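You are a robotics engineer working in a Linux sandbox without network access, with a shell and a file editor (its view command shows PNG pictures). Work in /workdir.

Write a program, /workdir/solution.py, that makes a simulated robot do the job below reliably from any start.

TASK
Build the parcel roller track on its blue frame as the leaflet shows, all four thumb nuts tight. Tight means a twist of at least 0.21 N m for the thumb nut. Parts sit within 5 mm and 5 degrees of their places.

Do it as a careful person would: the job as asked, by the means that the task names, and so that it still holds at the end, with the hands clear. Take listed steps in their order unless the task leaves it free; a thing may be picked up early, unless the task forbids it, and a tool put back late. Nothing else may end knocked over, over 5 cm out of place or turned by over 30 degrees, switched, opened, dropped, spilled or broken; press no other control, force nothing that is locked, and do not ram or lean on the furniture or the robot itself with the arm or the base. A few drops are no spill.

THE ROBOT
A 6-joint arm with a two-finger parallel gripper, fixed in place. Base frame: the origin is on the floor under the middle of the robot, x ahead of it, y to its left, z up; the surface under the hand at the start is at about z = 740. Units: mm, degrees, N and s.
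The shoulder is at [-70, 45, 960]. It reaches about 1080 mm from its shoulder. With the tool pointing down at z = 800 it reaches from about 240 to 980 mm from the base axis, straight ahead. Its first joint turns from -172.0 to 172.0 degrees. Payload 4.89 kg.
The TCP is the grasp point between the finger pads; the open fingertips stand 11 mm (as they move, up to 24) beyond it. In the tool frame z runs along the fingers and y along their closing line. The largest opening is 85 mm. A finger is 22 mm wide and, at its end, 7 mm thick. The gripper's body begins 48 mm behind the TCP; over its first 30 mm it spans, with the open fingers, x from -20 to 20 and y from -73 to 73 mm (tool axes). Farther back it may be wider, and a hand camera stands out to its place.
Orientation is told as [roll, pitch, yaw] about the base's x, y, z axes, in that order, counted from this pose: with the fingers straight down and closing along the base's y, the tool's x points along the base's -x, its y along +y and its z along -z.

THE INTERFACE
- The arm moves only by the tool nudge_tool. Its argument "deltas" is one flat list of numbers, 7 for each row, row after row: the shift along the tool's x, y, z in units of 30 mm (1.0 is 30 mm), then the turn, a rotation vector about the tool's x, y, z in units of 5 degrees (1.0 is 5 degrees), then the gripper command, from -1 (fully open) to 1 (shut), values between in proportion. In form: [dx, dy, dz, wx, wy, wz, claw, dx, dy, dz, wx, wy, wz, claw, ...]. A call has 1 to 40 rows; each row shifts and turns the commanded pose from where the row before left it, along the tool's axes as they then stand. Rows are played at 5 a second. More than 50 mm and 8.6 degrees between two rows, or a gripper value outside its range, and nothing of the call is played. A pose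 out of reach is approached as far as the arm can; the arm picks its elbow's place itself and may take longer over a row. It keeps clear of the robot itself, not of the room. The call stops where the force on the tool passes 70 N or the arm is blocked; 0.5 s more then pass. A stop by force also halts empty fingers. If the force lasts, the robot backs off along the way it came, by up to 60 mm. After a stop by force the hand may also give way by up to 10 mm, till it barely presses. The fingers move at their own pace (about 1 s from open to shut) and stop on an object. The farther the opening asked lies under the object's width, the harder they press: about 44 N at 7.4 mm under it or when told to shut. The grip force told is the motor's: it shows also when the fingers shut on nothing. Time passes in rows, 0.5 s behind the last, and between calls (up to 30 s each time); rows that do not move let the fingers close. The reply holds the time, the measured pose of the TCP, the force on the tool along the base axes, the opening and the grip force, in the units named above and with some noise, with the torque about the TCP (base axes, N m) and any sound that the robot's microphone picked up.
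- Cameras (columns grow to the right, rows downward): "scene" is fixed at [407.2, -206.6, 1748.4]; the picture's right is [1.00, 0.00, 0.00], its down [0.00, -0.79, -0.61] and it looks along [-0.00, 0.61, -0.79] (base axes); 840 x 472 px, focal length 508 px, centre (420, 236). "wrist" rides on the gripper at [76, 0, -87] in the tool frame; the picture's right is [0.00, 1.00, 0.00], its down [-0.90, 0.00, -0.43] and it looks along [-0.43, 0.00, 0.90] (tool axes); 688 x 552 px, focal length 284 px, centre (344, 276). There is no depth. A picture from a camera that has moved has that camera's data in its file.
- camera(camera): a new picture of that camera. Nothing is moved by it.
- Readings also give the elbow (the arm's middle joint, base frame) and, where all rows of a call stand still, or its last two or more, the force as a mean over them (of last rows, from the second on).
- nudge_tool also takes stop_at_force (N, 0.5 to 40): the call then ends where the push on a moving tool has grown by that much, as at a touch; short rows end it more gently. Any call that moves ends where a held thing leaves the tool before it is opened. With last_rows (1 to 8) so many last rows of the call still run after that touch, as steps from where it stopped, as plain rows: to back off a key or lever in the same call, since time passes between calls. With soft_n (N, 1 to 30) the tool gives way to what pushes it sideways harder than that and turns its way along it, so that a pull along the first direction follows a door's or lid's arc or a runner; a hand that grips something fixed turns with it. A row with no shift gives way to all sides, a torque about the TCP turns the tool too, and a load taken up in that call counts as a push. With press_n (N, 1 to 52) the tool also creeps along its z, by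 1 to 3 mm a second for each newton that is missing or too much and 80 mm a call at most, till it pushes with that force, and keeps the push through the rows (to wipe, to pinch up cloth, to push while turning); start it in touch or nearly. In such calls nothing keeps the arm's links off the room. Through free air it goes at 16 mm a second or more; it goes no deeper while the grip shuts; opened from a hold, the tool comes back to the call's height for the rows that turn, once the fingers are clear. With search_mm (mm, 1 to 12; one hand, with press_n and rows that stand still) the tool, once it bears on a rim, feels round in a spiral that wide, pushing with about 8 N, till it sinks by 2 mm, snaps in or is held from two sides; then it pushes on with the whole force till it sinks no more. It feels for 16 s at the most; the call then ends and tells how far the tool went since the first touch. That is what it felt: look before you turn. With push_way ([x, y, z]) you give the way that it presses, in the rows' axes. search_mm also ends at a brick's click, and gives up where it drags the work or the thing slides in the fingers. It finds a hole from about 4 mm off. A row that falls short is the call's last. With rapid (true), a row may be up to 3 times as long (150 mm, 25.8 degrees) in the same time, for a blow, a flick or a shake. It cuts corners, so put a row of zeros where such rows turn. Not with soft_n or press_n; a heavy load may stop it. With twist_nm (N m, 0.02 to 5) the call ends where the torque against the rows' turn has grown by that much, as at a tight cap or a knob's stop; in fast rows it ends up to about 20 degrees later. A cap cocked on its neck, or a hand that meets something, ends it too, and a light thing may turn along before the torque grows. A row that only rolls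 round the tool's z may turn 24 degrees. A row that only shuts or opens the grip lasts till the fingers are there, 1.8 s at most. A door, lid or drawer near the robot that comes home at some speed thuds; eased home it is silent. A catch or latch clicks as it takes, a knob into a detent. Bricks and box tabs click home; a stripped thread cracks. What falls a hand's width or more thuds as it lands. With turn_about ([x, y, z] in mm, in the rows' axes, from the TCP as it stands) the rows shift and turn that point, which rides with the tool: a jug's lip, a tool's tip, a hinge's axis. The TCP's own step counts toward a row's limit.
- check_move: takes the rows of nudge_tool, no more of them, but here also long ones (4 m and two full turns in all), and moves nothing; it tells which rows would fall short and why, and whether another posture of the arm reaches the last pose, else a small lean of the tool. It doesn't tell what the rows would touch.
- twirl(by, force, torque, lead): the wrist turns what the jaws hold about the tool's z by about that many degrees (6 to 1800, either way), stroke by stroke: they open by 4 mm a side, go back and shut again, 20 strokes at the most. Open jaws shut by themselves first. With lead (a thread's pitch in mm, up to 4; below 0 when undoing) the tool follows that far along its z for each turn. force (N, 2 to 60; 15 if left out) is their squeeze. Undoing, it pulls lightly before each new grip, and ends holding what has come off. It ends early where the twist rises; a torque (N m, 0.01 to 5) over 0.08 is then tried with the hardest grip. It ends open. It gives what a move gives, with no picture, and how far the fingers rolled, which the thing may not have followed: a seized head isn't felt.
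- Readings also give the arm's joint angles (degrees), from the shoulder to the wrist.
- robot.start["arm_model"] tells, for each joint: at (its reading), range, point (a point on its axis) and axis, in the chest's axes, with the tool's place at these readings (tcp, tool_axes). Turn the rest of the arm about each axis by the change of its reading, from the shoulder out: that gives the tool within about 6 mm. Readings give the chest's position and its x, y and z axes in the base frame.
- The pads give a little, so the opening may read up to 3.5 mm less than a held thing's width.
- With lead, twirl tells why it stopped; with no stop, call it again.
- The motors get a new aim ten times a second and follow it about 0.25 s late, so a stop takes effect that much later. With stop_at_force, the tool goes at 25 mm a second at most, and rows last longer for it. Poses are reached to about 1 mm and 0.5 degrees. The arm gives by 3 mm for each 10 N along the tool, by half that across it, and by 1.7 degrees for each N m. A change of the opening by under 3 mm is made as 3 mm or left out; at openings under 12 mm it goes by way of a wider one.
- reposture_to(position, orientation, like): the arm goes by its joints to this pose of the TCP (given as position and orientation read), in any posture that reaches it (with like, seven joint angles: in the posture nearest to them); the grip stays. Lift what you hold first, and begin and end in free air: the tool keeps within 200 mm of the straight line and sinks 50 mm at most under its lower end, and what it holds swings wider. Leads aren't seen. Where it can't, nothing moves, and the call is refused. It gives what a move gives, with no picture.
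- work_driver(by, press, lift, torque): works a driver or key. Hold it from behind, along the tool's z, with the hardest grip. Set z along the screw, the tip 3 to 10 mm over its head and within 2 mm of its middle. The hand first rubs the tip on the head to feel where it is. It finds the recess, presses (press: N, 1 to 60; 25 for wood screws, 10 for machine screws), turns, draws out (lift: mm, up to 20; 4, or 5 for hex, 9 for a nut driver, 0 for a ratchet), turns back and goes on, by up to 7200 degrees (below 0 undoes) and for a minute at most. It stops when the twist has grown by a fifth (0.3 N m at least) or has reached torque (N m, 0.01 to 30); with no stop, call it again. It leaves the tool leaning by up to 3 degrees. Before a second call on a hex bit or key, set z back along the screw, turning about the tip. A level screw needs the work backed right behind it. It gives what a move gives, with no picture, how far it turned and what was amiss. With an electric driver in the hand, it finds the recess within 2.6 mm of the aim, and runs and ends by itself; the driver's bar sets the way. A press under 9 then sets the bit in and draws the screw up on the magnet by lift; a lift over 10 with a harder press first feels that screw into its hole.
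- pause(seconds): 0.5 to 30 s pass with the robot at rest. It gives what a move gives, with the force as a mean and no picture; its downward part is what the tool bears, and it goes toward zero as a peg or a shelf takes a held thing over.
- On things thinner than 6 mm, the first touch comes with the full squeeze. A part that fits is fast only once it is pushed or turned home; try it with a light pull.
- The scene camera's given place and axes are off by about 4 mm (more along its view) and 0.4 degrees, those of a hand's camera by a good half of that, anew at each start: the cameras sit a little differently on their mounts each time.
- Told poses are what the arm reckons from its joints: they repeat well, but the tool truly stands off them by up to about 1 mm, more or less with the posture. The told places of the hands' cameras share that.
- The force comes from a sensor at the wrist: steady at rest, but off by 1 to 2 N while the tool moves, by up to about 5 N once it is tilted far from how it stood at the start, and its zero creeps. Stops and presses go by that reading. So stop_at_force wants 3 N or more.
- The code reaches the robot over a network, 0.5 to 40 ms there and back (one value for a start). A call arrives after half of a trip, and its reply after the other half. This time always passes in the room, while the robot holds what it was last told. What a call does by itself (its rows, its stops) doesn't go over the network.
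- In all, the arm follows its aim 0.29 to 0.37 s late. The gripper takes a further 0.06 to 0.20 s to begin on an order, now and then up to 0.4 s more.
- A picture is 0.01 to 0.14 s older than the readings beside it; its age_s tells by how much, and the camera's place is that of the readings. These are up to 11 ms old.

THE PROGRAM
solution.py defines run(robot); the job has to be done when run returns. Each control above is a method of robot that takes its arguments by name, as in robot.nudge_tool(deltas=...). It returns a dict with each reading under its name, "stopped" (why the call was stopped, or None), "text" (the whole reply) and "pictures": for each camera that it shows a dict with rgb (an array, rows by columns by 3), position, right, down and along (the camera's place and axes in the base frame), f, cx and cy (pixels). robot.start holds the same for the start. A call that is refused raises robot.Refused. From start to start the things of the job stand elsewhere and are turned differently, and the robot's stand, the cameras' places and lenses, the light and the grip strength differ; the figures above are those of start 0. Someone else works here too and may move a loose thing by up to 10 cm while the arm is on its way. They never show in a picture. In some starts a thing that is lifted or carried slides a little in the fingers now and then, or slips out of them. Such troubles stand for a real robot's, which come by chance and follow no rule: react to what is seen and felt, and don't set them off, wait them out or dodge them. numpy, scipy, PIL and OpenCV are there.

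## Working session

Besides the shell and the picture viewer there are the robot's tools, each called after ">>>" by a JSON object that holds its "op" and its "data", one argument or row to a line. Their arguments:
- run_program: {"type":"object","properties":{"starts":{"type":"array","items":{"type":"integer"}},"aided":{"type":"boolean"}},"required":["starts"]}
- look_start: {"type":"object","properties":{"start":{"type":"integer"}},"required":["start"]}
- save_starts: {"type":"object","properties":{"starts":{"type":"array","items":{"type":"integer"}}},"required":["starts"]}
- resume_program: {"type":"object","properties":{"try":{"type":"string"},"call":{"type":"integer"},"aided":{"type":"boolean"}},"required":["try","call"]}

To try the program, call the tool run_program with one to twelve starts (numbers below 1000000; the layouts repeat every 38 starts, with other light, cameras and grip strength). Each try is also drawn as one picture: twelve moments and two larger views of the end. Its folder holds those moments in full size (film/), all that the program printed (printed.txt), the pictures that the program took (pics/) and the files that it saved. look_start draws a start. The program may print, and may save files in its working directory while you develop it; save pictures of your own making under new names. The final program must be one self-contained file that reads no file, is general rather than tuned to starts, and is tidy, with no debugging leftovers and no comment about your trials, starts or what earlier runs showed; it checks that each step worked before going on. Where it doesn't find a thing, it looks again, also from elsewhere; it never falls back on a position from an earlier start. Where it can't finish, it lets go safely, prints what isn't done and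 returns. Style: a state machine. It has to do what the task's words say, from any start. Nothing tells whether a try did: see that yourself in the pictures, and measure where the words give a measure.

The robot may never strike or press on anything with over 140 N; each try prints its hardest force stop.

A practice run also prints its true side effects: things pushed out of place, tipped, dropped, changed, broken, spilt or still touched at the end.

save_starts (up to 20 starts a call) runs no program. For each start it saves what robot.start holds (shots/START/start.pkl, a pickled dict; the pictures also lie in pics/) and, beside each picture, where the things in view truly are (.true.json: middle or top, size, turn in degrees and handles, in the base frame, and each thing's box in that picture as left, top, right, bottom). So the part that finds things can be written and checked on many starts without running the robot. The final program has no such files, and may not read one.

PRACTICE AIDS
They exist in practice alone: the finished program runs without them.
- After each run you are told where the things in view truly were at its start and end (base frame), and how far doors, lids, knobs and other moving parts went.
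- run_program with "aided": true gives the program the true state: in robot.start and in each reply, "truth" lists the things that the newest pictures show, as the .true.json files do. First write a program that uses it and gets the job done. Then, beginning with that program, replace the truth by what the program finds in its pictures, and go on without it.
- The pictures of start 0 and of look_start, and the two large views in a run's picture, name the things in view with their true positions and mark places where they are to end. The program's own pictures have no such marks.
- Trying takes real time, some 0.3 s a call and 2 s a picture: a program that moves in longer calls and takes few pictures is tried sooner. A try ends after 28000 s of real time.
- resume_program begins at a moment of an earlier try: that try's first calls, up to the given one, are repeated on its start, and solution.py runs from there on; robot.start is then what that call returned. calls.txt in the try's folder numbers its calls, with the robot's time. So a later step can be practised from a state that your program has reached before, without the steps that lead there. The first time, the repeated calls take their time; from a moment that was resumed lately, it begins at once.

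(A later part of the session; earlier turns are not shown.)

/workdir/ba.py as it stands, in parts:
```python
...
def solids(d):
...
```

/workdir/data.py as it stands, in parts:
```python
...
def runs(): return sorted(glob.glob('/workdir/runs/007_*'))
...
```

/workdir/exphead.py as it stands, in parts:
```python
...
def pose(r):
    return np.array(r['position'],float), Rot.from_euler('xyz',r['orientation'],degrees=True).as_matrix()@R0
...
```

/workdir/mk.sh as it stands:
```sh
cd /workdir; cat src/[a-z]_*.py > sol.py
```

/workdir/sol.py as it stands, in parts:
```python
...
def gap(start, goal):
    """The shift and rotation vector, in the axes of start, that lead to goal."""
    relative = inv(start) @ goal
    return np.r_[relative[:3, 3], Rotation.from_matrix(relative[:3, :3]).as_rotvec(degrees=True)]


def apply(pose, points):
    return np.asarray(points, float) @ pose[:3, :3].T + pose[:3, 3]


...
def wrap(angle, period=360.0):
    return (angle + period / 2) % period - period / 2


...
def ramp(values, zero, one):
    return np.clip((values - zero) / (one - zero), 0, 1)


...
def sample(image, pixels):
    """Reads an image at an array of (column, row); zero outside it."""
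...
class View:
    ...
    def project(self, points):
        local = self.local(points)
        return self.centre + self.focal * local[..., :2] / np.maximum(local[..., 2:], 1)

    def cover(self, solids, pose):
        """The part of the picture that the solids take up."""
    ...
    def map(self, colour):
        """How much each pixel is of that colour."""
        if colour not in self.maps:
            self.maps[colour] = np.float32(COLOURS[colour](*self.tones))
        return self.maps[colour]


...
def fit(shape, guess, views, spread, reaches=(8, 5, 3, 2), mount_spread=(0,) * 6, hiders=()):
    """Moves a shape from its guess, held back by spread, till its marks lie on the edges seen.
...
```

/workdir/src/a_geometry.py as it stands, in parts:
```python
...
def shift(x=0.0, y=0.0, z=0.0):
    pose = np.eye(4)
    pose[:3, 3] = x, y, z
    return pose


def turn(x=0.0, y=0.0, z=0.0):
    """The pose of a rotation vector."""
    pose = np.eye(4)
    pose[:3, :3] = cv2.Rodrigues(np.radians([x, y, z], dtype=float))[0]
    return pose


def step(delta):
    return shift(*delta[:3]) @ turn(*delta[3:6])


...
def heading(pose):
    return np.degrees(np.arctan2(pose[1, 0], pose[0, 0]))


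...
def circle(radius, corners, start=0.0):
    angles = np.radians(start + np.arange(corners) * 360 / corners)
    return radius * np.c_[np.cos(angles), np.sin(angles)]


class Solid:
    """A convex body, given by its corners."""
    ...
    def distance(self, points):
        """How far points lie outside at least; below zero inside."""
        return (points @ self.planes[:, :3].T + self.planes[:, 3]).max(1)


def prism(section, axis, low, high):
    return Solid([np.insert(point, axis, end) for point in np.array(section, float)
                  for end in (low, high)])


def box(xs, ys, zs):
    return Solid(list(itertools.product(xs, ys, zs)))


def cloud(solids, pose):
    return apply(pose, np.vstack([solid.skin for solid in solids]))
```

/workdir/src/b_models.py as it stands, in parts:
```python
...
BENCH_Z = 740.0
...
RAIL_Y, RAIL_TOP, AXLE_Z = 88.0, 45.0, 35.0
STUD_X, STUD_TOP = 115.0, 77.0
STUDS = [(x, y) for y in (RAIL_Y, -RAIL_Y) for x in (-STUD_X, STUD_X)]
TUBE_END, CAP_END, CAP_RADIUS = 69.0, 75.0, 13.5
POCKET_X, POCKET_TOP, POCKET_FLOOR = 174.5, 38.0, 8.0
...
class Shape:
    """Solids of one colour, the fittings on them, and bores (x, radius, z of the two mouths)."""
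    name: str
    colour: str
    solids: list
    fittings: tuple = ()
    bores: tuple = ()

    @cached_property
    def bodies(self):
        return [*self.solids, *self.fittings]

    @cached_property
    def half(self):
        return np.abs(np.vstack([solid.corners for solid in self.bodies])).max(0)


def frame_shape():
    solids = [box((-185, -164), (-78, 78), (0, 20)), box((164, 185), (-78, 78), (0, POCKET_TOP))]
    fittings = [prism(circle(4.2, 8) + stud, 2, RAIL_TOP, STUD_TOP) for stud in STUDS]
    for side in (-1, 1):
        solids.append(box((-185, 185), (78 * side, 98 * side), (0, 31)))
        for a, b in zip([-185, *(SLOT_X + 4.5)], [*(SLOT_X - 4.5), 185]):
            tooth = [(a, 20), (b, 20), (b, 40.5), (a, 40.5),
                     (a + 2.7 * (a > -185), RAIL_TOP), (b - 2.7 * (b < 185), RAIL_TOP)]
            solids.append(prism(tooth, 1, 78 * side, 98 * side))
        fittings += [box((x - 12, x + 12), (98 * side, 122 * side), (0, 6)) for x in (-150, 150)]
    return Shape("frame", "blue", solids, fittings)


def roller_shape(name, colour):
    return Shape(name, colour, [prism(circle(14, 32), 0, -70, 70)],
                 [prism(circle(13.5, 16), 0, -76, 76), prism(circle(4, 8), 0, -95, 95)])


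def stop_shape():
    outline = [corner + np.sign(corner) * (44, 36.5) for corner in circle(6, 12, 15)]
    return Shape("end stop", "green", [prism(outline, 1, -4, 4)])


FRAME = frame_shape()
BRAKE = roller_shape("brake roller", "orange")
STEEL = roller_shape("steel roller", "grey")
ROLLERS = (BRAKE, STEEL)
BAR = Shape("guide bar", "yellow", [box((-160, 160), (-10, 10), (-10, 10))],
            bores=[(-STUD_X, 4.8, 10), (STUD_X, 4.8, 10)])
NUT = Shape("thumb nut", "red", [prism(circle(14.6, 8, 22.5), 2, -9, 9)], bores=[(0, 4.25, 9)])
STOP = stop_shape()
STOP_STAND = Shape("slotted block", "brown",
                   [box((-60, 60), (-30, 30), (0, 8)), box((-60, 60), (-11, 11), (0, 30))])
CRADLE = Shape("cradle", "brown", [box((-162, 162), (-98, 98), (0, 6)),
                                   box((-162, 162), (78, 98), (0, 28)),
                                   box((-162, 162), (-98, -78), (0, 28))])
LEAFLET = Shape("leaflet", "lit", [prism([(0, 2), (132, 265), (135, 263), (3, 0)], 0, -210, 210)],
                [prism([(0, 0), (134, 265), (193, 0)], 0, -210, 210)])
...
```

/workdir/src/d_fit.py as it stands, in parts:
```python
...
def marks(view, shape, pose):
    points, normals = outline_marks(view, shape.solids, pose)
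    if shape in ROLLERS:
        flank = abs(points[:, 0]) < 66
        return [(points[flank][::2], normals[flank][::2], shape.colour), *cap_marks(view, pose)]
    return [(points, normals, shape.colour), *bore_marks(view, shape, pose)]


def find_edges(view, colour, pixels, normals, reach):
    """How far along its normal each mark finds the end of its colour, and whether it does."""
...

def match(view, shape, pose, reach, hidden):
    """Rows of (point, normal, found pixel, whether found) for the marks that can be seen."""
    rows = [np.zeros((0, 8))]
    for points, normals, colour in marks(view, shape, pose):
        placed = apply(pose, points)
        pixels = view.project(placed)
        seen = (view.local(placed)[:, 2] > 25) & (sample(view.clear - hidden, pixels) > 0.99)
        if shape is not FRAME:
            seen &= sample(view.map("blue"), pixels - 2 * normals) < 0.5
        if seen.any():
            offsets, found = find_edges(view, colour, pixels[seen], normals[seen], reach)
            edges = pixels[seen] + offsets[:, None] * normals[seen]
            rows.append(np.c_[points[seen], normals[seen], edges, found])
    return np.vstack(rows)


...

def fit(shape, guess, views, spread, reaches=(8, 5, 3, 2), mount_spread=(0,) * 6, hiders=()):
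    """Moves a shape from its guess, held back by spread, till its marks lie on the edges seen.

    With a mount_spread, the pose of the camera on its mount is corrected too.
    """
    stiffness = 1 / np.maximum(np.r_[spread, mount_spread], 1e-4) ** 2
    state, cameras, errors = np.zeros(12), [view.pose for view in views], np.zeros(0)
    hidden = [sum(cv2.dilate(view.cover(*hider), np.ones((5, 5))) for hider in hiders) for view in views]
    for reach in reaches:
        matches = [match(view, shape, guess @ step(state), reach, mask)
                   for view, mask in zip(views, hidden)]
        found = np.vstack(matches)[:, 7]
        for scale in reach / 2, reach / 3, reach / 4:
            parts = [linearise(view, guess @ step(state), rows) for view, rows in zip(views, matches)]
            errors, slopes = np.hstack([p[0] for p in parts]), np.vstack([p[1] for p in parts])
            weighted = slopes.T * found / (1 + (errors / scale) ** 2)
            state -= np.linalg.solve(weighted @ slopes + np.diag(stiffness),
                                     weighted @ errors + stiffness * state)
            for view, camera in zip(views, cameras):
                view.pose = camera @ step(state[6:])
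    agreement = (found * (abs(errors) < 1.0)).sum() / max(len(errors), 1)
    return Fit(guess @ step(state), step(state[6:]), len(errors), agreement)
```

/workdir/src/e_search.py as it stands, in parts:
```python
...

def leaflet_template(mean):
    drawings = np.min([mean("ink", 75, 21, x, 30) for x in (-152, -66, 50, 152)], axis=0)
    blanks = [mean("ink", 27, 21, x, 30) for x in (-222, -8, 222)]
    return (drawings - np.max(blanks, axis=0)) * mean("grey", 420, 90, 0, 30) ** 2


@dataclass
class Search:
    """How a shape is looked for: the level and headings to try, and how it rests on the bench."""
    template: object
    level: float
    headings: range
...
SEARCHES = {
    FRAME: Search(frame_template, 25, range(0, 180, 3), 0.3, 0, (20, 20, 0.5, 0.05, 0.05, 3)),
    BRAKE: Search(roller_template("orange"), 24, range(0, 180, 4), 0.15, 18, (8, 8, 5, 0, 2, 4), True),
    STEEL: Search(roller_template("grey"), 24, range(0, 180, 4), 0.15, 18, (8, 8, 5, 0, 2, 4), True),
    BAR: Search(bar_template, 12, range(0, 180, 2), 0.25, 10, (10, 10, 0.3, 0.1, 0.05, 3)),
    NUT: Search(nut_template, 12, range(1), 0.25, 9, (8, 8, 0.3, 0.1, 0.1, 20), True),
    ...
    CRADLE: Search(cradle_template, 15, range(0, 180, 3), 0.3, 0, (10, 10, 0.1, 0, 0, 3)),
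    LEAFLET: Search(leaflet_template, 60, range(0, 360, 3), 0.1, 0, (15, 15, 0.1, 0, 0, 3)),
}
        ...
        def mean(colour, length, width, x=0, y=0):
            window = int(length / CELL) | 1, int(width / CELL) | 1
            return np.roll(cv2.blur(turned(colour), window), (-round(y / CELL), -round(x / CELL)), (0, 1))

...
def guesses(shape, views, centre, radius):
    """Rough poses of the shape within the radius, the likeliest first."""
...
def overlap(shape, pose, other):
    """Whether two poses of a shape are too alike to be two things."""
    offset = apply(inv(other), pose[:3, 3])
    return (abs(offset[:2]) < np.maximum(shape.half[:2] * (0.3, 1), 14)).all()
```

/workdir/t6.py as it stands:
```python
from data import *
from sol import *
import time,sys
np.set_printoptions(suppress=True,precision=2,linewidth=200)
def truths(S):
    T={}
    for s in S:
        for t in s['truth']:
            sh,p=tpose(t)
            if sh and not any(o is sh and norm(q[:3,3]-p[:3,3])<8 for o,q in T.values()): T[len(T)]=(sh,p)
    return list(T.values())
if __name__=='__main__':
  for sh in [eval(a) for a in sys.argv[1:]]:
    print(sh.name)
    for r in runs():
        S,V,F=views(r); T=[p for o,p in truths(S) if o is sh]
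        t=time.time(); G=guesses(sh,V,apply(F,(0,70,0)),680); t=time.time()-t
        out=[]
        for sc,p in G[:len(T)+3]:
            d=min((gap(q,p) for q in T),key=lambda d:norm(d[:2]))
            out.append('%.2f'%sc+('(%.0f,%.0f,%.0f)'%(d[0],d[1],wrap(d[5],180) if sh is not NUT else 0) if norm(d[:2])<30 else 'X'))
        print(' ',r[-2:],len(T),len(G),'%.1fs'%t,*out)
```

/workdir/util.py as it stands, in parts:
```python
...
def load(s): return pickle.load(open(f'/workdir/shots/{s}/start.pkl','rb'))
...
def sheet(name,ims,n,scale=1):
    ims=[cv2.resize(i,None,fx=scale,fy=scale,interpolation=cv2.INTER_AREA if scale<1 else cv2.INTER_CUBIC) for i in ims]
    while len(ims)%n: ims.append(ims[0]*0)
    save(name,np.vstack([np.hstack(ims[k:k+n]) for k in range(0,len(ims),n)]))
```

```bash
cd /workdir; sed -i 's/= 69.0, 75.0, 13.5/= 68.0, 75.0, 12.5/; s/prism(circle(14, 32), 0, -70, 70)/prism(circle(14, 32), 0, -TUBE_END, TUBE_END)/; s/prism(circle(13.5, 16), 0, -76, 76)/prism(circle(13.5, 16), 0, -CAP_END, CAP_END)/' src/b_models.py
cat >> src/e_search.py <<'E'


def settle(shape, guess, views, hiders=()):
    """Fits a resting shape to the views that are nearest to it and show it."""
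    def nearness(view):
        shown = sample(view.clear, view.project(apply(guess, shape.solids[0].wire))).mean()
        return shown / norm(view.pose[:3, 3] - guess[:3, 3]) ** 2

    views, spread = sorted(views, key=nearness)[-4:], SEARCHES[shape].spread
    rough = fit(shape, guess, views, spread, (10, 6, 4), hiders=hiders)
    return fit(shape, rough.pose, views, spread, (3, 2), hiders=hiders)
E
sh mk.sh; cat > t9.py <<'E'
from t6 import *
for sh in [eval(a) for a in sys.argv[1:]]:
    print(sh.name)
    for r in runs():
        S,V,F=views(r); TT=truths(S); T=[p for o,p in TT if o is sh]
        H=[(LEAFLET.fittings,p) for o,p in TT if o is LEAFLET and sh is not LEAFLET]
        G=guesses(sh,V,apply(F,(0,70,0)),680) if sh is not LEAFLET else guesses(sh,V,apply(F,(0,230,0)),250)
        out=[]; t=time.time()
        for sc,p in G[:len(T)+4]:
            f=settle(sh,p,V,H)
            d=min((gap(q,f.pose) for q in T),key=lambda d:norm(d[:2]))
            out.append('%.2f/%d'%(f.agreement,f.marks)+('(%.0f,%.0f,%.0f,%.0f)'%(d[0],d[1],d[2],wrap(d[5],180 if sh is not NUT else 45)) if norm(d[:2])<30 else 'X'))
        print(' ',r[-2:],'%.1fs'%(time.time()-t),*out)
E
python3 t9.py STEEL BRAKE BAR NUT STOP CRADLE LEAFLET
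```

```text
steel roller
  42 0.3s 0.80/338(0,1,0,0) 0.84/325(0,1,1,-0) 0.79/319(0,1,1,-0) 0.77/210(0,1,1,-0) 0.65/410(1,-1,-1,1) 0.19/333X 0.29/114X 0.30/136X 0.21/142X
  45 0.3s 0.84/347(-1,-1,-0,0) 0.90/377(-2,1,-1,-1) 0.83/342(-1,-1,-0,0) 0.84/307(-1,-2,-1,0) 0.85/365(1,0,-1,0) 0.26/141X 0.11/270X 0.15/195X 0.18/158X
  46 0.3s 0.87/428(0,-0,-1,0) 0.90/250(1,-1,-1,0) 0.85/361(-1,1,-1,-0) 0.86/356(-1,0,-0,0) 0.85/426(1,0,-1,1) 0.21/237X 0.18/314X 0.16/338X 0.28/131X
  48 0.4s 0.91/399(1,2,-1,0) 0.86/359(-1,-1,-0,0) 0.83/355(-1,-1,-1,-0) 0.80/375(1,0,-1,-0) 0.88/405(1,-1,-1,-0) 0.16/353X 0.08/368X 0.28/288X 0.19/296X
  52 0.3s 0.83/392(-0,-0,-1,-0) 0.86/350(-0,-0,-1,-0) 0.92/448(0,1,-1,-0) 0.85/325(-0,-0,-1,-0) 0.38/448(1,8,2,-8) 0.86/316(-0,-0,-2,0) 0.21/332X 0.00/27X 0.12/390X
  54 0.4s 0.81/384(0,1,0,0) 0.82/371(-0,1,1,0) 0.74/371(-0,-0,1,-0) 0.80/369(0,1,1,-0) 0.18/344X 0.81/385(1,0,-0,-0) 0.21/135X 0.14/152X 0.22/127X
  58 0.4s 0.82/335(0,-0,0,0) 0.79/322(0,-1,0,-0) 0.89/389(0,-1,-0,1) 0.47/383(-0,-5,-1,4) 0.78/412(-0,0,-1,-0) 0.31/260X 0.16/311X 0.14/403X 0.13/303X
  66 0.4s 0.86/333(-0,0,-1,0) 0.85/339(-0,-0,-0,0) 0.86/344(-0,-1,-0,0) 0.85/296(-1,0,-0,0) 0.86/442(-0,-0,-1,-1) 0.33/263X 0.12/425X 0.14/294X 0.12/286X
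  72 0.4s 0.80/371(-1,-2,1,-0) 0.46/407(1,5,-1,3) 0.85/366(-0,-2,0,-0) 0.68/391(-1,1,-0,0) 0.81/328(-1,-1,0,-0) 0.20/326X 0.26/127X 0.00/9X 0.25/142X
  75 0.4s 0.82/328(-1,-1,0,0) 0.78/316(-1,-1,0,0) 0.81/248(-1,-1,0,-0) 0.79/405(-1,-1,-1,0) 0.86/396(0,0,0,0) 0.23/324X 0.28/321X 0.24/143X 0.29/116X
brake roller
  42 0.1s 0.75/136(-0,2,2,-0) 0.90/408(1,0,-1,-0)
  45 0.1s 0.86/372(-1,-2,0,0) 0.72/144(-1,-1,0,0)
  46 0.1s 0.76/189(-1,1,0,0) 0.84/348(-1,1,-1,-0)
  48 0.1s 0.82/352(-1,-1,-0,0) 0.82/376(-1,2,-1,0)
  52 0.1s 0.80/322(-0,-0,-1,-0) 0.75/423(-0,-0,-1,-0)
  54 0.1s 0.66/213(-0,-0,0,-0) 0.64/401(-0,1,-1,-0)
  58 0.1s 0.73/148(0,-1,1,0) 0.85/356(-0,-1,-0,0)
  66 0.1s 0.92/445(0,0,-1,0) 0.85/240(1,-0,-1,-1) 0.92/445(0,0,-1,0)
  72 0.1s 0.76/335(-0,-1,1,-0) 0.68/419(-0,-1,1,0)
  75 0.1s 0.79/357(-1,-1,-0,0) 0.77/134(-1,-1,1,0)
guide bar
  42 0.2s 0.78/949(-1,1,0,-0) 0.96/975(-1,1,0,-0) 0.07/1047(8,-24,0,-20) 0.07/999X
  45 0.1s 0.98/1128(-2,-1,0,-0) 0.96/728(-1,-2,0,0) 0.60/1177X
  46 0.1s 0.99/936(0,-1,-0,0) 0.94/840(-0,1,-1,-0)
  48 0.2s 0.92/955(1,-1,-1,-0) 0.88/984(0,-2,-1,-0) 0.17/991(2,18,-0,-10) 0.06/986X
  52 0.1s 0.98/925(-1,1,-1,0) 0.91/1030(0,-0,-0,0) 0.07/969X
  54 0.2s 0.99/1087(-1,0,-0,-0) 0.94/838(-0,-1,-1,0) 0.05/905X 0.07/896X
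  58 0.1s 0.94/1012(1,1,-0,1) 1.00/976(2,-0,-0,0)
  66 0.1s 1.00/1034(0,0,-1,0) 0.97/917(-0,-0,-1,0)
  72 0.2s 0.98/1031(1,0,0,-0) 0.93/964(1,-0,0,0) 0.10/1191(-3,-28,-1,-14) 0.05/852X 0.06/1078X
  75 0.1s 0.92/1008(-0,1,-0,0) 0.98/1058(1,-0,-0,-0) 0.12/1160(4,28,-0,-14)
thumb nut
  42 0.1s 0.82/125(0,1,0,-6) 0.77/202(-1,0,-0,-3) 0.63/155(-1,0,0,-6) 0.97/66(1,-1,-0,-2) 0.00/0X 0.00/0X
  45 0.1s 0.97/66(2,-2,-0,-2) 0.90/261(1,2,0,2) 0.88/76(-3,0,0,-2) 0.83/144(2,2,1,1) 0.00/0X
  46 0.1s 0.86/264(0,0,0,-0) 0.81/84(0,1,0,-1) 0.86/66(1,1,-0,1) 0.86/77(0,1,0,1)
  48 0.1s 0.86/198(-1,0,-0,-2) 0.89/80(1,2,0,-2) 0.77/112(-1,-2,0,18) 0.89/81(-1,1,0,2)
  52 0.1s 0.91/66(-0,0,-0,6) 0.83/89(1,-1,0,0) 0.80/183(-0,1,0,-0) 0.84/83(-1,1,0,1) 0.00/0X 0.12/209(-18,4,-0,-17)
  54 0.1s 0.91/264(0,0,0,2) 0.72/248(0,-0,-0,16) 0.87/264(-0,1,0,0) 0.87/132(-0,-0,-0,3) 0.00/0X
  58 0.1s 0.92/264(1,1,0,2) 0.83/243(-2,-0,0,-1) 0.85/238(-1,-1,0,0) 0.94/66(0,-2,-0,-2) 0.00/0X 0.00/0X
  66 0.1s 0.83/232(-0,-1,0,-1) 0.94/66(-0,-1,-0,-2) 0.93/71(0,0,0,1) 0.87/82(-0,-0,1,0) 0.00/0X
  72 0.1s 0.83/264(-2,-1,0,-1) 0.79/198(0,1,0,1) 0.88/132(-1,0,0,-1) 0.82/139(-2,0,-0,2)
  75 0.1s 0.91/66(-1,0,-0,-0) 0.91/250(-0,-1,-0,1) 0.95/66(0,-0,-0,-2) 0.87/89(-1,1,1,1)
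end stop
  42 0.1s 0.65/357(-1,0,-1,-0) 0.23/370(-11,3,-0,6) 0.00/0X 0.28/363(26,1,-0,-0) 0.10/378(3,10,0,-15)
  45 0.1s 0.57/416(1,-2,2,0) 0.57/416(1,-2,2,0) 0.00/1X 0.16/419(5,19,-0,-26) 0.00/0X
  46 0.1s 0.62/394(-0,-1,-1,-0) 0.62/394(-0,-1,-1,-0) 0.60/392(-1,-1,-1,-0) 0.27/293X 0.00/8X
  48 0.1s 0.62/283(-0,-2,-0,1) 0.35/234(-19,-0,0,2) 0.00/3X 0.44/262(1,-0,-0,2) 0.47/288(1,-2,-0,1)
  52 0.1s 0.54/342(2,-2,-0,-0) 0.42/241X 0.00/23X 0.58/330(2,-2,0,-0) 0.00/0X
  54 0.1s 0.42/301(0,-3,-1,-0) 0.44/320(15,-3,-1,-0) 0.46/337(-3,-3,-1,-1) 0.32/289X 0.00/6X
  58 0.1s 0.71/266(2,-1,-0,-0) 0.65/249(-13,-1,-0,-1) 0.57/292(25,-2,-0,-1) 0.00/8X 0.00/0X
  66 0.1s 0.60/366(0,0,-1,-0) 0.54/362(6,-2,-0,-0) 0.00/8X 0.55/325(1,-1,0,-0) 0.07/443X
  72 0.1s 0.60/261(1,0,-0,0) 0.57/261(1,0,0,1) 0.14/264(7,-4,0,6) 0.26/228(-21,0,0,0) 0.00/12X
  75 0.1s 0.56/334(-2,-1,0,1) 0.61/324(0,-1,-0,0) 0.55/285(1,-1,1,0) 0.32/316(-24,-1,0,1) 0.00/29X
cradle
  42 0.2s 0.82/1073(-2,1,-0,-0) 0.51/1182X 0.47/1147X 0.46/1191X 0.41/1049X
  45 0.2s 0.87/1228(1,-1,-0,-0) 0.59/1319X 0.49/1290X 0.32/1301X 0.36/1136X
  46 0.2s 0.83/1101(-0,-1,-0,0) 0.58/1375X 0.39/1115X 0.31/1412X 0.13/1255X
  48 0.2s 0.76/1285(2,-1,-0,-0) 0.45/1441X 0.39/1462X 0.42/1132X 0.30/1305X
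  52 0.2s 0.80/1262(-0,-0,-1,-0) 0.51/1264X 0.60/1160X 0.43/1267X 0.33/1237X
  54 0.2s 0.83/1182(-1,-0,-0,-0) 0.50/1325X 0.41/1373X 0.45/1372X 0.38/1292X
  58 0.2s 0.85/1118(0,1,-0,0) 0.58/1271X 0.44/1218X 0.18/1160X 0.45/1210X
  66 0.2s 0.81/1167(-0,-0,-0,0) 0.51/1266X 0.24/1199X 0.40/1136X 0.46/1294X
  72 0.2s 0.78/1286(2,0,0,-0) 0.63/1180X 0.31/1285X 0.45/1324X 0.18/1220X
  75 0.2s 0.88/1164(0,-0,-0,0) 0.48/1254X 0.58/1241X 0.39/1310X 0.45/1195X
leaflet
  42 0.1s 0.52/685(21,2,0,-0) 0.05/669X
  45 0.1s 0.80/707(2,3,0,-0) 0.06/852X 0.05/791X 0.06/578X 0.03/822X
  46 0.1s 0.77/694(0,2,0,-0) 0.02/602X
  48 0.1s 0.74/692(2,4,0,0) 0.05/785X 0.03/661X 0.04/759X 0.04/787X
  52 0.1s 0.05/803X 0.05/816X 0.07/923X 0.04/688X 0.12/714X
  54 0.1s 0.69/725(-1,1,0,-0) 0.02/954X 0.04/829X 0.06/888X
  58 0.1s 0.80/748(-1,4,0,-0) 0.03/675X 0.06/761X 0.05/649X 0.11/665X
  66 0.1s 0.68/744(1,2,0,0) 0.04/813X 0.04/839X 0.04/844X 0.05/661X
  72 0.1s 0.69/711(0,4,0,0) 0.02/725X 0.04/665X 0.03/774X
  75 0.1s 0.79/693(1,3,0,0) 0.04/863X 0.05/647X
```

```bash
cd /workdir; python3 - <<'E'
s=open('src/e_search.py').read()
i=s.index('def leaflet_template'); j=s.index('@dataclass\nclass Search')
s=s[:i]+'''def leaflet_template(mean):
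    """The page's bright lower edge, with drawings behind it."""
    def edge(length, x):
        return ramp(mean("lit", length, 9, x, 9) - mean("lit", length, 9, x, -3), 0, 0.5)

    page = np.mean([edge(69, x) for x in range(-175, 176, 70)], axis=0) * mean("grey", 420, 21, 0, 12)
    drawings = np.min([mean("ink", 135, 99, x, 90) for x in (-135, 0, 135)], axis=0)
    return (page - 0.2 * edge(27, -228) - 0.2 * edge(27, 228)) * ramp(drawings, 0, 0.06)


'''+s[j:]
s=s.replace('Search(leaflet_template, 60, range(0, 360, 3), 0.1,','Search(leaflet_template, 2, range(0, 360, 2), 0.3,')
open('src/e_search.py','w').write(s)
E
sh mk.sh; python3 t6.py LEAFLET;  python3 t9.py LEAFLET
```

```text
leaflet
  42 1 37 5.7s 1.00(11,2,0) 0.82X 0.78X 0.77X
  45 1 44 5.6s 1.00(14,5,0) 0.87X 0.84X 0.84X
  46 1 37 4.5s 0.99(6,-2,0) 0.83X 0.80X 0.78X
  48 1 43 5.3s 1.00(17,5,-1) 0.85X 0.81X 0.76X
  52 1 44 5.4s 1.00(9,3,0) 0.88X 0.82X 0.81X
  54 1 38 4.9s 1.00(10,2,-1) 0.81X 0.81X 0.76X
  58 1 42 5.1s 0.95(-7,2,-1) 0.85X 0.84X 0.78X
  66 1 40 4.9s 1.00(16,3,0) 0.85X 0.82X 0.77X
  72 1 41 4.8s 1.00(13,3,0) 0.79X 0.78X 0.73X
  75 1 37 5.0s 1.00(11,4,-0) 0.80X 0.80X 0.73X
leaflet
  42 0.1s 0.69/680(-1,2,0,-0) 0.46/802X 0.19/666X 0.44/654X 0.20/777X
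  45 0.1s 0.80/707(2,3,0,-0) 0.25/830X 0.34/882X 0.47/870X 0.03/589X
  46 0.1s 0.77/694(0,2,1,-0) 0.25/804X 0.60/757X 0.05/1009X 0.45/830X
  48 0.1s 0.80/681(1,4,-0,0) 0.55/693X 0.51/857X 0.17/876X 0.15/816X
  52 0.1s 0.75/768(1,3,-0,0) 0.21/751X 0.14/707X 0.18/780X 0.18/745X
  54 0.1s 0.63/794(16,1,0,-0) 0.20/852X 0.45/881X 0.46/774X 0.12/691X
  58 0.1s 0.80/748(-1,4,0,-0) 0.63/692X 0.46/824X 0.27/700X 0.42/851X
  66 0.1s 0.68/780(20,2,0,0) 0.14/676X 0.23/797X 0.44/837X 0.07/630X
  72 0.1s 0.69/711(0,4,0,0) 0.03/743X 0.38/835X 0.20/761X 0.44/804X
  75 0.1s 0.79/693(1,3,0,0) 0.62/727X 0.14/883X 0.56/730X 0.36/853X
```

```bash
cd /workdir; python3 - <<'E'
s=open('src/a_geometry.py').read()
s=s.replace('''        return (points @ self.planes[:, :3].T + self.planes[:, 3]).max(1)
''','''        return (points @ self.planes[:, :3].T + self.planes[:, 3]).max(1)

    def hides(self, eye, points):
        """Which points have this body, grown a little, between them and the eye."""
        normals, offsets = self.planes[:, :3], self.planes[:, 3] - 1.2
        near, far = normals @ eye + offsets, points @ normals.T + offsets
        crossing = near / np.where(near * far < 0, near - far, np.inf)
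        enters = np.where(near > 0, np.where(far < 0, crossing, 2), 0).max(1)
        return enters < np.where((near < 0) & (far > 0), crossing, 1).min(1)
''')
i=s.index('def cloud(')
s=s[:i].rstrip()+'\n'
open('src/a_geometry.py','w').write(s)

s=open('src/b_models.py').read()
s=s.replace('''    @cached_property
    def half(self):
        return np.abs(np.vstack([solid.corners for solid in self.bodies])).max(0)
''','''    @cached_property
    def hull(self):
        return Solid(np.vstack([solid.corners for solid in self.bodies]))

    @cached_property
    def half(self):
        return abs(self.hull.corners).max(0)

    @cached_property
    def skin(self):
        return np.vstack([solid.skin for solid in self.bodies])


@dataclass(eq=False)
class Thing:
    shape: Shape
    pose: np.ndarray

    @property
    def place(self):
        return self.pose[:3, 3]

    @property
    def skin(self):
        return apply(self.pose, self.shape.skin)

    def distance(self, points):
        local = apply(inv(self.pose), points)
        return min(solid.distance(local).min() for solid in self.shape.bodies)

    def hides(self, eye, points):
        eye, points = apply(inv(self.pose), eye), apply(inv(self.pose), points)
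        hidden = self.shape.hull.hides(eye, points)
        if hidden.any():
            hidden = np.any([solid.hides(eye, points) for solid in self.shape.bodies], axis=0)
        return hidden
''')
s=s.replace('''    fittings = [prism(circle(4.2, 8) + stud, 2, RAIL_TOP, STUD_TOP) for stud in STUDS]
''','')
s=s.replace('''        fittings += [box((x - 12, x + 12), (98 * side, 122 * side), (0, 6)) for x in (-150, 150)]
    return Shape("frame", "blue", solids, fittings)
''','''    return Shape("frame", "blue", solids)


def bolts_shape():
    studs = [prism(circle(4.2, 8) + stud, 2, RAIL_TOP, STUD_TOP) for stud in STUDS]
    lugs = [box((x - 12, x + 12), (y - 12, y + 12), (0, 8)) for x in (-150, 150) for y in (-110, 110)]
    return Shape("studs and lugs", "grey", studs + lugs)
''')
s=s.replace('FRAME = frame_shape()\n','FRAME = frame_shape()\nBOLTS = bolts_shape()\n')
open('src/b_models.py','w').write(s)

s=open('src/d_fit.py').read()
s=s.replace('''def match(view, shape, pose, reach, hidden):
    """Rows of (point, normal, found pixel, whether found) for the marks that can be seen."""
    rows = [np.zeros((0, 8))]
    for points, normals, colour in marks(view, shape, pose):
        placed = apply(pose, points)
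        pixels = view.project(placed)
        seen = (view.local(placed)[:, 2] > 25) & (sample(view.clear - hidden, pixels) > 0.99)
        if shape is not FRAME:
            seen &= sample(view.map("blue"), pixels - 2 * normals) < 0.5
        if seen.any():
            offsets, found = find_edges(view, colour, pixels[seen], normals[seen], reach)
            edges = pixels[seen] + offsets[:, None] * normals[seen]
            rows.append(np.c_[points[seen], normals[seen], edges, found])
    return np.vstack(rows)
''','''def match(view, shape, pose, reach, others):
    """Rows of (point, normal, found pixel, whether found) for the marks that can be seen."""
    groups = marks(view, shape, pose)
    points, normals = np.vstack([g[0] for g in groups]), np.vstack([g[1] for g in groups])
    colours = np.hstack([np.full(len(g[0]), g[2]) for g in groups])
    placed = apply(pose, points)
    pixels = view.project(placed)
    seen = (view.local(placed)[:, 2] > 25) & (sample(view.clear, pixels) > 0.99)
    for thing in others:
        if seen.any():
            seen[seen] = ~thing.hides(view.pose[:3, 3], placed[seen])
    rows = np.c_[points, normals, pixels, np.zeros(len(points))]
    for colour in set(colours[seen]):
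        chosen = seen & (colours == colour)
        offsets, rows[chosen, 7] = find_edges(view, colour, pixels[chosen], normals[chosen], reach)
        rows[chosen, 5:7] += offsets[:, None] * normals[chosen]
    return rows[seen]
''')
s=s.replace('def fit(shape, guess, views, spread, reaches=(8, 5, 3, 2), mount_spread=(0,) * 6, hiders=()):','def fit(shape, guess, views, spread, reaches, others=(), mount_spread=(0,) * 6):')
s=s.replace('''    hidden = [sum(cv2.dilate(view.cover(*hider), np.ones((5, 5))) for hider in hiders) for view in views]
''','')
s=s.replace('''        matches = [match(view, shape, guess @ step(state), reach, mask)
                   for view, mask in zip(views, hidden)]
''','''        matches = [match(view, shape, guess @ step(state), reach, others) for view in views]
''')
s=s.replace('''    With a mount_spread''','''    Marks behind the other things are left out. With a mount_spread''').replace('With a mount_spread, the pose of the camera on its mount is corrected too.','With a mount_spread, the pose of the camera on its\n    mount is corrected too.')
open('src/d_fit.py','w').write(s)

s=open('src/e_search.py').read()
i=s.index('def settle(')
s=s[:i]+'''def settle(shape, guess, views, others, spread=None):
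    """Fits a shape to the views that show it best, trying again beside a middling fit."""
    def worth(view):
        shown = sample(view.clear, view.project(apply(guess, shape.solids[0].wire))).mean()
        return shown / norm(view.pose[:3, 3] - guess[:3, 3]) ** 2

    def attempt(start):
        rough = fit(shape, start, views, spread, (10, 6, 4), others)
        return fit(shape, rough.pose, views, spread, (3, 2), others)

    views, spread = sorted(views, key=worth)[-4:], spread or SEARCHES[shape].spread
    others = [thing for thing in others if norm(thing.place - guess[:3, 3]) < 450]
    best = attempt(guess)
    for axis, sign in itertools.product((1, 5, 0), (1, -1)):
        if 0.3 < best.agreement < 0.75:
            again = attempt(best.pose @ step(sign * spread[axis] * np.eye(6)[axis]))
            best = max(best, again, key=lambda result: result.agreement)
    return best


def convincing(shape, result):
    return result.agreement > (0.7 if shape is BAR else 0.55) and result.marks > (30 if shape is NUT else 60)


def find(shape, views, centre, radius, others, most):
    """The things of a shape that the views show within the radius, besides the others."""
    results = []
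    for _, guess in guesses(shape, views, centre, radius)[:most + 3 + sum(t.shape is shape for t in others)]:
        if not any(thing.shape is shape and overlap(shape, guess, thing.pose) for thing in others):
            stand = [Thing(STOP_STAND, on_bench(guess))] if shape is STOP else []
            results.append(settle(shape, guess, views, others + stand))
    found = []
    for result in sorted(results, key=lambda result: -result.agreement):
        core = apply(result.pose, np.outer((-0.6, 0, 0.6), shape.half * (1, 0, 0)))
        taken = any(thing.distance(core) < 0 for thing in found + others if thing.shape in PARTS)
        if convincing(shape, result) and not taken:
            found.append(Thing(shape, result.pose))
    return found[:most]


def on_bench(pose):
    return shift(*pose[:2, 3], BENCH_Z) @ turn(z=heading(pose))
'''
s=s.replace('(15, 15, 0.1, 0, 0, 3)','(18, 8, 0.1, 0, 0, 3)')
open('src/e_search.py','w').write(s)
s=open('src/b_models.py').read()
s=s.replace('STOP_STAND = ','PARTS = {BRAKE: 2, STEEL: 5, BAR: 2, NUT: 4, STOP: 1}\nSTOP_STAND = ',1)
open('src/b_models.py','w').write(s)
E
sh mk.sh; cat > t9.py <<'E'
from t6 import *
for r in runs():
    S,V,F=views(r); TT=truths(S); things=[Thing(FRAME,F),Thing(BOLTS,F)]; t=time.time(); print(r[-2:])
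    for sh,n in [(LEAFLET,1),(CRADLE,1),(STOP,1),(BAR,2),(BRAKE,2),(STEEL,5),(NUT,4)]:
        T=[p for o,p in TT if o is sh]; t=time.time()
        got=find(sh,V,*((apply(F,(0,230,0)),200) if sh is LEAFLET else (apply(F,(0,70,0)),680)),things,n)
        out=[]
        for g in got:
            d=min((gap(q,g.pose) for q in T),key=lambda d:norm(d[:2])); f=fit(sh,g.pose,V,(1e-3,)*6,(2,),things)
            out.append('%.2f(%.0f,%.0f,%.0f,%.0f)'%(f.agreement,d[0],d[1],d[2],wrap(d[5],180 if sh is not NUT else 45)))
        things+=got
        print('   ',sh.name[:5],'%.1fs'%(time.time()-t),*out,'MISSING' if len(got)<n else '')
E
python3 t9.py
```

```text
42
    leafl 2.2s 0.73(-1,2,0,-0) 
    cradl 1.5s 0.88(-2,1,-0,-0) 
    end s 0.4s 0.54(-1,0,-1,-0) 
    guide 0.9s 0.93(-1,1,0,-0) 0.81(-1,1,0,-0) 
    brake 1.4s 0.81(1,0,-1,-0) 0.81(-0,2,2,-0) 
    steel 2.8s 0.91(0,1,1,-0) 0.86(0,1,1,-0) 0.86(0,1,0,0) 0.82(0,1,1,-0) 0.71(1,-1,-1,1) 
    thumb 0.3s 0.98(1,-1,-0,-2) 0.81(1,1,0,-6) 0.73(-1,0,-0,-3) 0.64(-1,0,0,-6) 
45
    leafl 1.8s 0.61(2,3,0,-0) 
    cradl 1.7s 0.90(1,-1,-0,-0) 
    end s 0.4s 0.49(1,-2,2,0) 
    guide 1.4s 1.00(-1,-2,0,0) 0.94(-2,-1,0,-0) 
    brake 1.4s 0.89(-1,-2,0,0) 0.81(-1,-1,0,0) 
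    steel 2.7s 0.91(-2,1,-1,-1) 0.91(-1,-1,-0,0) 0.90(-1,-1,-0,0) 0.89(-1,-2,-1,0) 0.85(1,0,-1,0) 
    thumb 0.2s 0.97(2,-2,-0,-2) 0.90(1,2,0,2) 0.88(-3,0,0,-2) 0.81(2,2,1,1) 
46
    leafl 1.7s 0.78(0,2,1,-0) 
    cradl 1.7s 0.83(-0,-1,-0,0) 
    end s 0.4s 0.55(-0,-1,-1,-0) 
    guide 0.9s 0.99(-0,1,-1,-0) 0.99(0,-1,-0,0) 
    brake 1.5s 0.84(-1,1,-1,-0) 0.86(-1,1,0,-0) 
    steel 2.9s 0.92(1,-1,-1,0) 0.92(-1,0,-0,0) 0.92(-1,1,-1,-0) 0.87(0,-0,-1,0) 0.85(1,0,-1,1) 
    thumb 0.2s 0.86(1,1,0,0) 0.83(0,0,0,-0) 0.86(0,1,0,1) 0.81(0,1,0,-1) 
48
    leafl 1.9s 0.62(1,4,-0,0) 
    cradl 1.9s 0.81(2,-1,-0,-0) 
    end s 0.6s 0.64(0,-2,-0,0) 
    guide 1.0s 0.87(1,-1,-1,-0) 0.90(0,-2,-1,-0) 
    brake 1.7s 0.87(-1,-1,-0,0) 0.79(-1,2,-1,0) 
    steel 3.1s 0.91(-1,-1,-0,0) 0.87(1,2,-1,0) 0.89(-1,-1,-1,-0) 0.86(1,-1,-1,-0) 0.83(1,0,-1,-0) 
    thumb 0.2s 0.89(-1,1,0,2) 0.89(1,2,0,-2) 0.85(-1,0,-0,-2) 0.72(-1,-2,0,18) 
52
    leafl 1.8s 0.68(1,3,-0,0) 
    cradl 1.6s 0.85(-0,-0,-1,-0) 
    end s 0.5s 0.60(1,-1,-1,-0) 
    guide 0.9s 0.99(-1,1,-1,0) 0.94(0,-0,-0,0) 
    brake 1.5s 0.87(-0,-0,-1,-0) 0.83(-0,-0,-1,-0) 
    steel 3.0s 0.86(0,1,-1,-0) 0.91(-0,-0,-1,-0) 0.89(-0,-0,-1,-0) 0.91(-0,-0,-1,-0) 0.88(-0,-0,-2,0) 
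    thumb 0.2s 0.89(-0,0,-0,6) 0.84(-1,1,0,1) 0.83(1,-1,0,0) 0.81(-0,1,0,-0) 
54
    leafl 2.0s 0.72(0,0,2,-0) 
    cradl 1.7s 0.85(-1,-0,-0,-0) 
    end s 0.5s 0.54(-1,-0,-1,-0) 
    guide 1.0s 0.99(-1,0,-0,-0) 0.91(-0,-1,-1,0) 
    brake 1.8s 0.72(-0,-0,-0,-0) 0.70(-0,1,-1,-0) 
    steel 2.4s 0.88(-0,1,1,0) 0.87(0,1,1,-0) 0.84(0,1,0,0) 0.84(1,0,-0,-0) 0.79(-0,-0,1,-0) 
    thumb 0.3s 0.89(0,0,0,2) 0.84(-0,1,0,0) 0.87(-0,-0,-0,2) 0.77(0,-0,-0,-0) 
58
    leafl 2.0s 0.69(-1,4,0,-0) 
    cradl 1.4s 0.87(0,1,-0,0) 
    end s 0.5s 0.65(1,-0,-1,-0) 
    guide 0.9s 0.99(2,-0,-0,0) 0.95(1,1,-0,1) 
    brake 1.8s 0.82(-0,-1,-0,0) 0.79(0,-1,1,0) 
    steel 2.9s 0.85(0,-0,0,0) 0.83(0,-1,-0,1) 0.84(-0,-1,-0,1) 0.84(0,-1,0,-0) 0.81(-0,0,-1,-0) 
    thumb 0.2s 0.94(0,-2,-0,-2) 0.90(1,1,0,2) 0.84(-1,-1,0,0) 0.77(-2,-0,0,-1) 
66
    leafl 1.8s 0.74(1,2,1,0) 
    cradl 1.3s 0.85(-0,-0,-0,0) 
    end s 0.4s 0.52(0,-0,-1,-0) 
    guide 0.9s 0.99(-0,-0,-1,0) 0.99(0,0,-1,0) 
    brake 1.6s 0.86(0,0,-1,0) 0.87(1,-0,-1,-1) 
    steel 2.7s 0.94(-0,0,-1,0) 0.93(-0,-1,-0,0) 0.92(-0,-0,-0,0) 0.90(-1,0,-0,0) 0.86(-0,-0,-1,-1) 
    thumb 0.2s 0.93(0,0,0,1) 0.95(-0,-1,-0,-2) 0.87(-0,-0,1,0) 0.81(-0,-1,0,-1) 
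72
    leafl 1.9s 0.67(0,4,1,-0) 
    cradl 1.2s 0.83(2,0,0,-0) 
    end s 0.4s 0.48(0,-1,-1,1) 
    guide 1.0s 0.96(1,0,0,-0) 0.97(1,-0,0,0) 
    brake 1.7s 0.82(-0,-1,1,-0) 0.76(-0,-1,1,0) 
    steel 3.1s 0.88(-0,-2,0,-0) 0.88(-1,-2,1,-0) 0.85(-1,-1,0,-0) 0.77(1,1,-0,-0) 0.71(-1,1,-0,0) 
    thumb 0.2s 0.88(-1,0,0,-1) 0.84(-2,-1,0,-1) 0.83(-2,0,-0,2) 0.79(0,1,0,1) 
75
    leafl 2.1s 0.70(1,3,0,0) 
    cradl 1.6s 0.91(0,-0,-0,0) 
    end s 0.4s 0.52(0,-1,-0,0) 
    guide 0.9s 0.91(1,-0,-0,-0) 0.94(-0,1,-0,0) 
    brake 1.7s 0.83(-1,-1,2,0) 0.78(-1,-1,-0,0) 
    steel 3.0s 0.84(-1,-1,0,0) 0.87(-1,-1,0,-0) 0.86(0,0,0,0) 0.83(-1,-1,0,0) 0.82(-1,-1,-1,0) 
    thumb 0.2s 0.97(0,-0,-0,-2) 0.85(-0,-1,-0,2) 0.89(-1,0,-0,-0) 0.87(-1,1,1,1) 
```

```bash
cd /workdir; cat > t10.py <<'E'
from t6 import *
ims=[]
for r in runs()[:9]:
    S,V,F=views(r)
    a,b=np.meshgrid(np.arange(-750,750,2.5),np.arange(650,-400,-2.5)); X=apply(F,np.dstack([a,b,0*a]))
    sa=sc=0
    for v in V:
        q=v.project(X); s=v.pose[:3,3]-X; w=(sample(v.clear,q)*(s[...,2]/norm(s,axis=2))**6)[...,None]
        sa=sa+w*sample(v.rgb,q); sc=sc+w
    im=np.uint8(np.clip(sa/np.maximum(sc,1e-6)*150,0,255))
    for x in range(-700,701,100): cv2.line(im,((x+750)*2//5,0),((x+750)*2//5,420 if x in(-600,0,600) else 8),(0,255,255))
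    for y in range(-300,601,100): cv2.line(im,(0,(650-y)*2//5),(600 if y in(-300,0,500) else 8,(650-y)*2//5),(0,255,255))
    ims.append(im)
sheet('s.png',ims,3)
E
python3 t10.py
```

```text
(no output)
```

View /workdir/v/s.png

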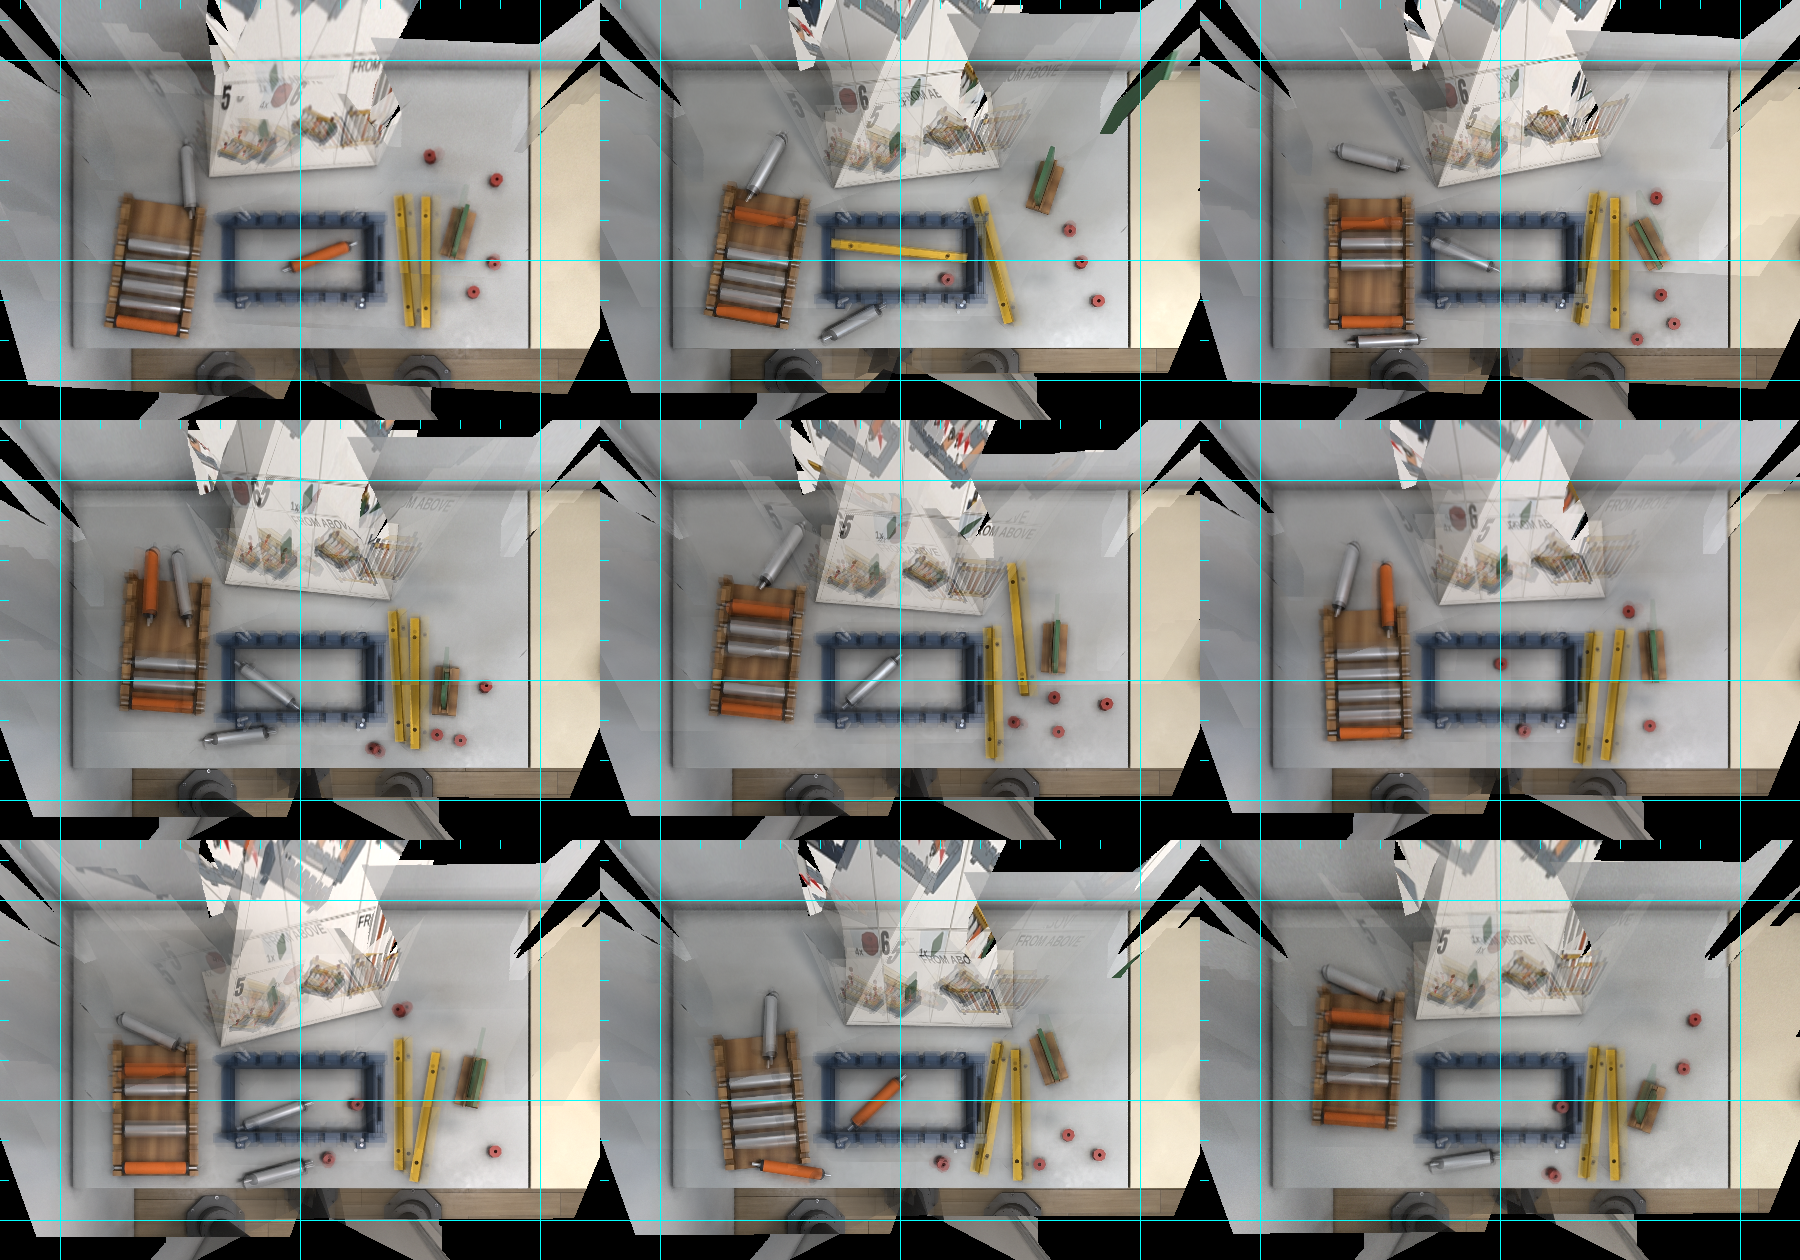

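```bash
cd /workdir; python3 - <<'E'
from util import *
np.set_printoptions(suppress=True,precision=1,linewidth=200)
s=load(0); print(s.keys()); print(s['arm_model']); print(s['text'][:900])
for k in(1,5,9,22): 
    s=load(k); print(s['chest position'] if 'chest position' in s else [ (a,b) for a,b in s.items() if 'chest' in a][:1], s['arm_model']['joints'][0] if 'joints' in s['arm_model'] else '')
E
```

```text
dict_keys(['stopped', 'text', 'time_s', 'position', 'orientation', 'ft_force', 'wrist_torque', 'grip_width', 'gripper_force', 'joint angles', 'elbow', 'chest position', 'chest axes', 'pictures', 'arm_model'])
{'at': [70.79, -1.91, 0.0, 107.68, 105.79, 90.0, 70.84], 'range': [[-170.0, 170.0], [-95.0, 112.0], [0.0, 0.0], [2.0, 164.0], [-66.0, 273.0], [-170.0, 170.0], [-175.0, 175.0]], 'point': [[60.0, 0.0, 0.0], [-70.3, 45.4, 0.0], [-70.3, 45.4, 0.0], [48.7, -11.1, 424.8], [172.8, 345.1, 318.2], [52.9, 386.9, 318.2], [85.8, 481.4, 218.3]], 'axis': [[0.0, 0.0, 1.0], [-0.9443, 0.329, 0.0], [0.0, 0.0, 0.0], [-0.9443, 0.329, 0.0], [0.9443, -0.329, 0.0], [-0.329, -0.9443, -0.0004], [0.0001, 0.0004, -1.0]], 'slides': [False, False, False, False, False, False, False], 'tcp': [85.8, 481.4, 76.2], 'tool_axes': [[-1.0, 0.0008, -0.0001], [0.0008, 1.0, 0.0004], [0.0001, 0.0004, -1.0]]}
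time_s: 0.0
position: [85.9, 481.3, 1036.3]
orientation: [0.0, 0.0, 0.0]
ft_force: [0.0, 0.0, 0.0]
wrist_torque: [0.0, 0.0, 0.0]
grip_width: 85.3
gripper_force: 0.0
joint angles: [70.8, -1.9, 0.0, 107.7, 105.8, 90.0, 70.8]
elbow: [48.9, -11.0, 1385.1]
chest position: [-0.2, -0.1, 960.0]
chest axes: [[1.0, 0.0, 0.0], [0.0, 1.0, 0.0], [0.0, 0.0, 1.0]]
[0.1, -0.1, 959.9] 
[0.0, 0.1, 959.9] 
[0.0, 0.2, 960.0] 
[-0.0, 0.1, 960.0] 
```

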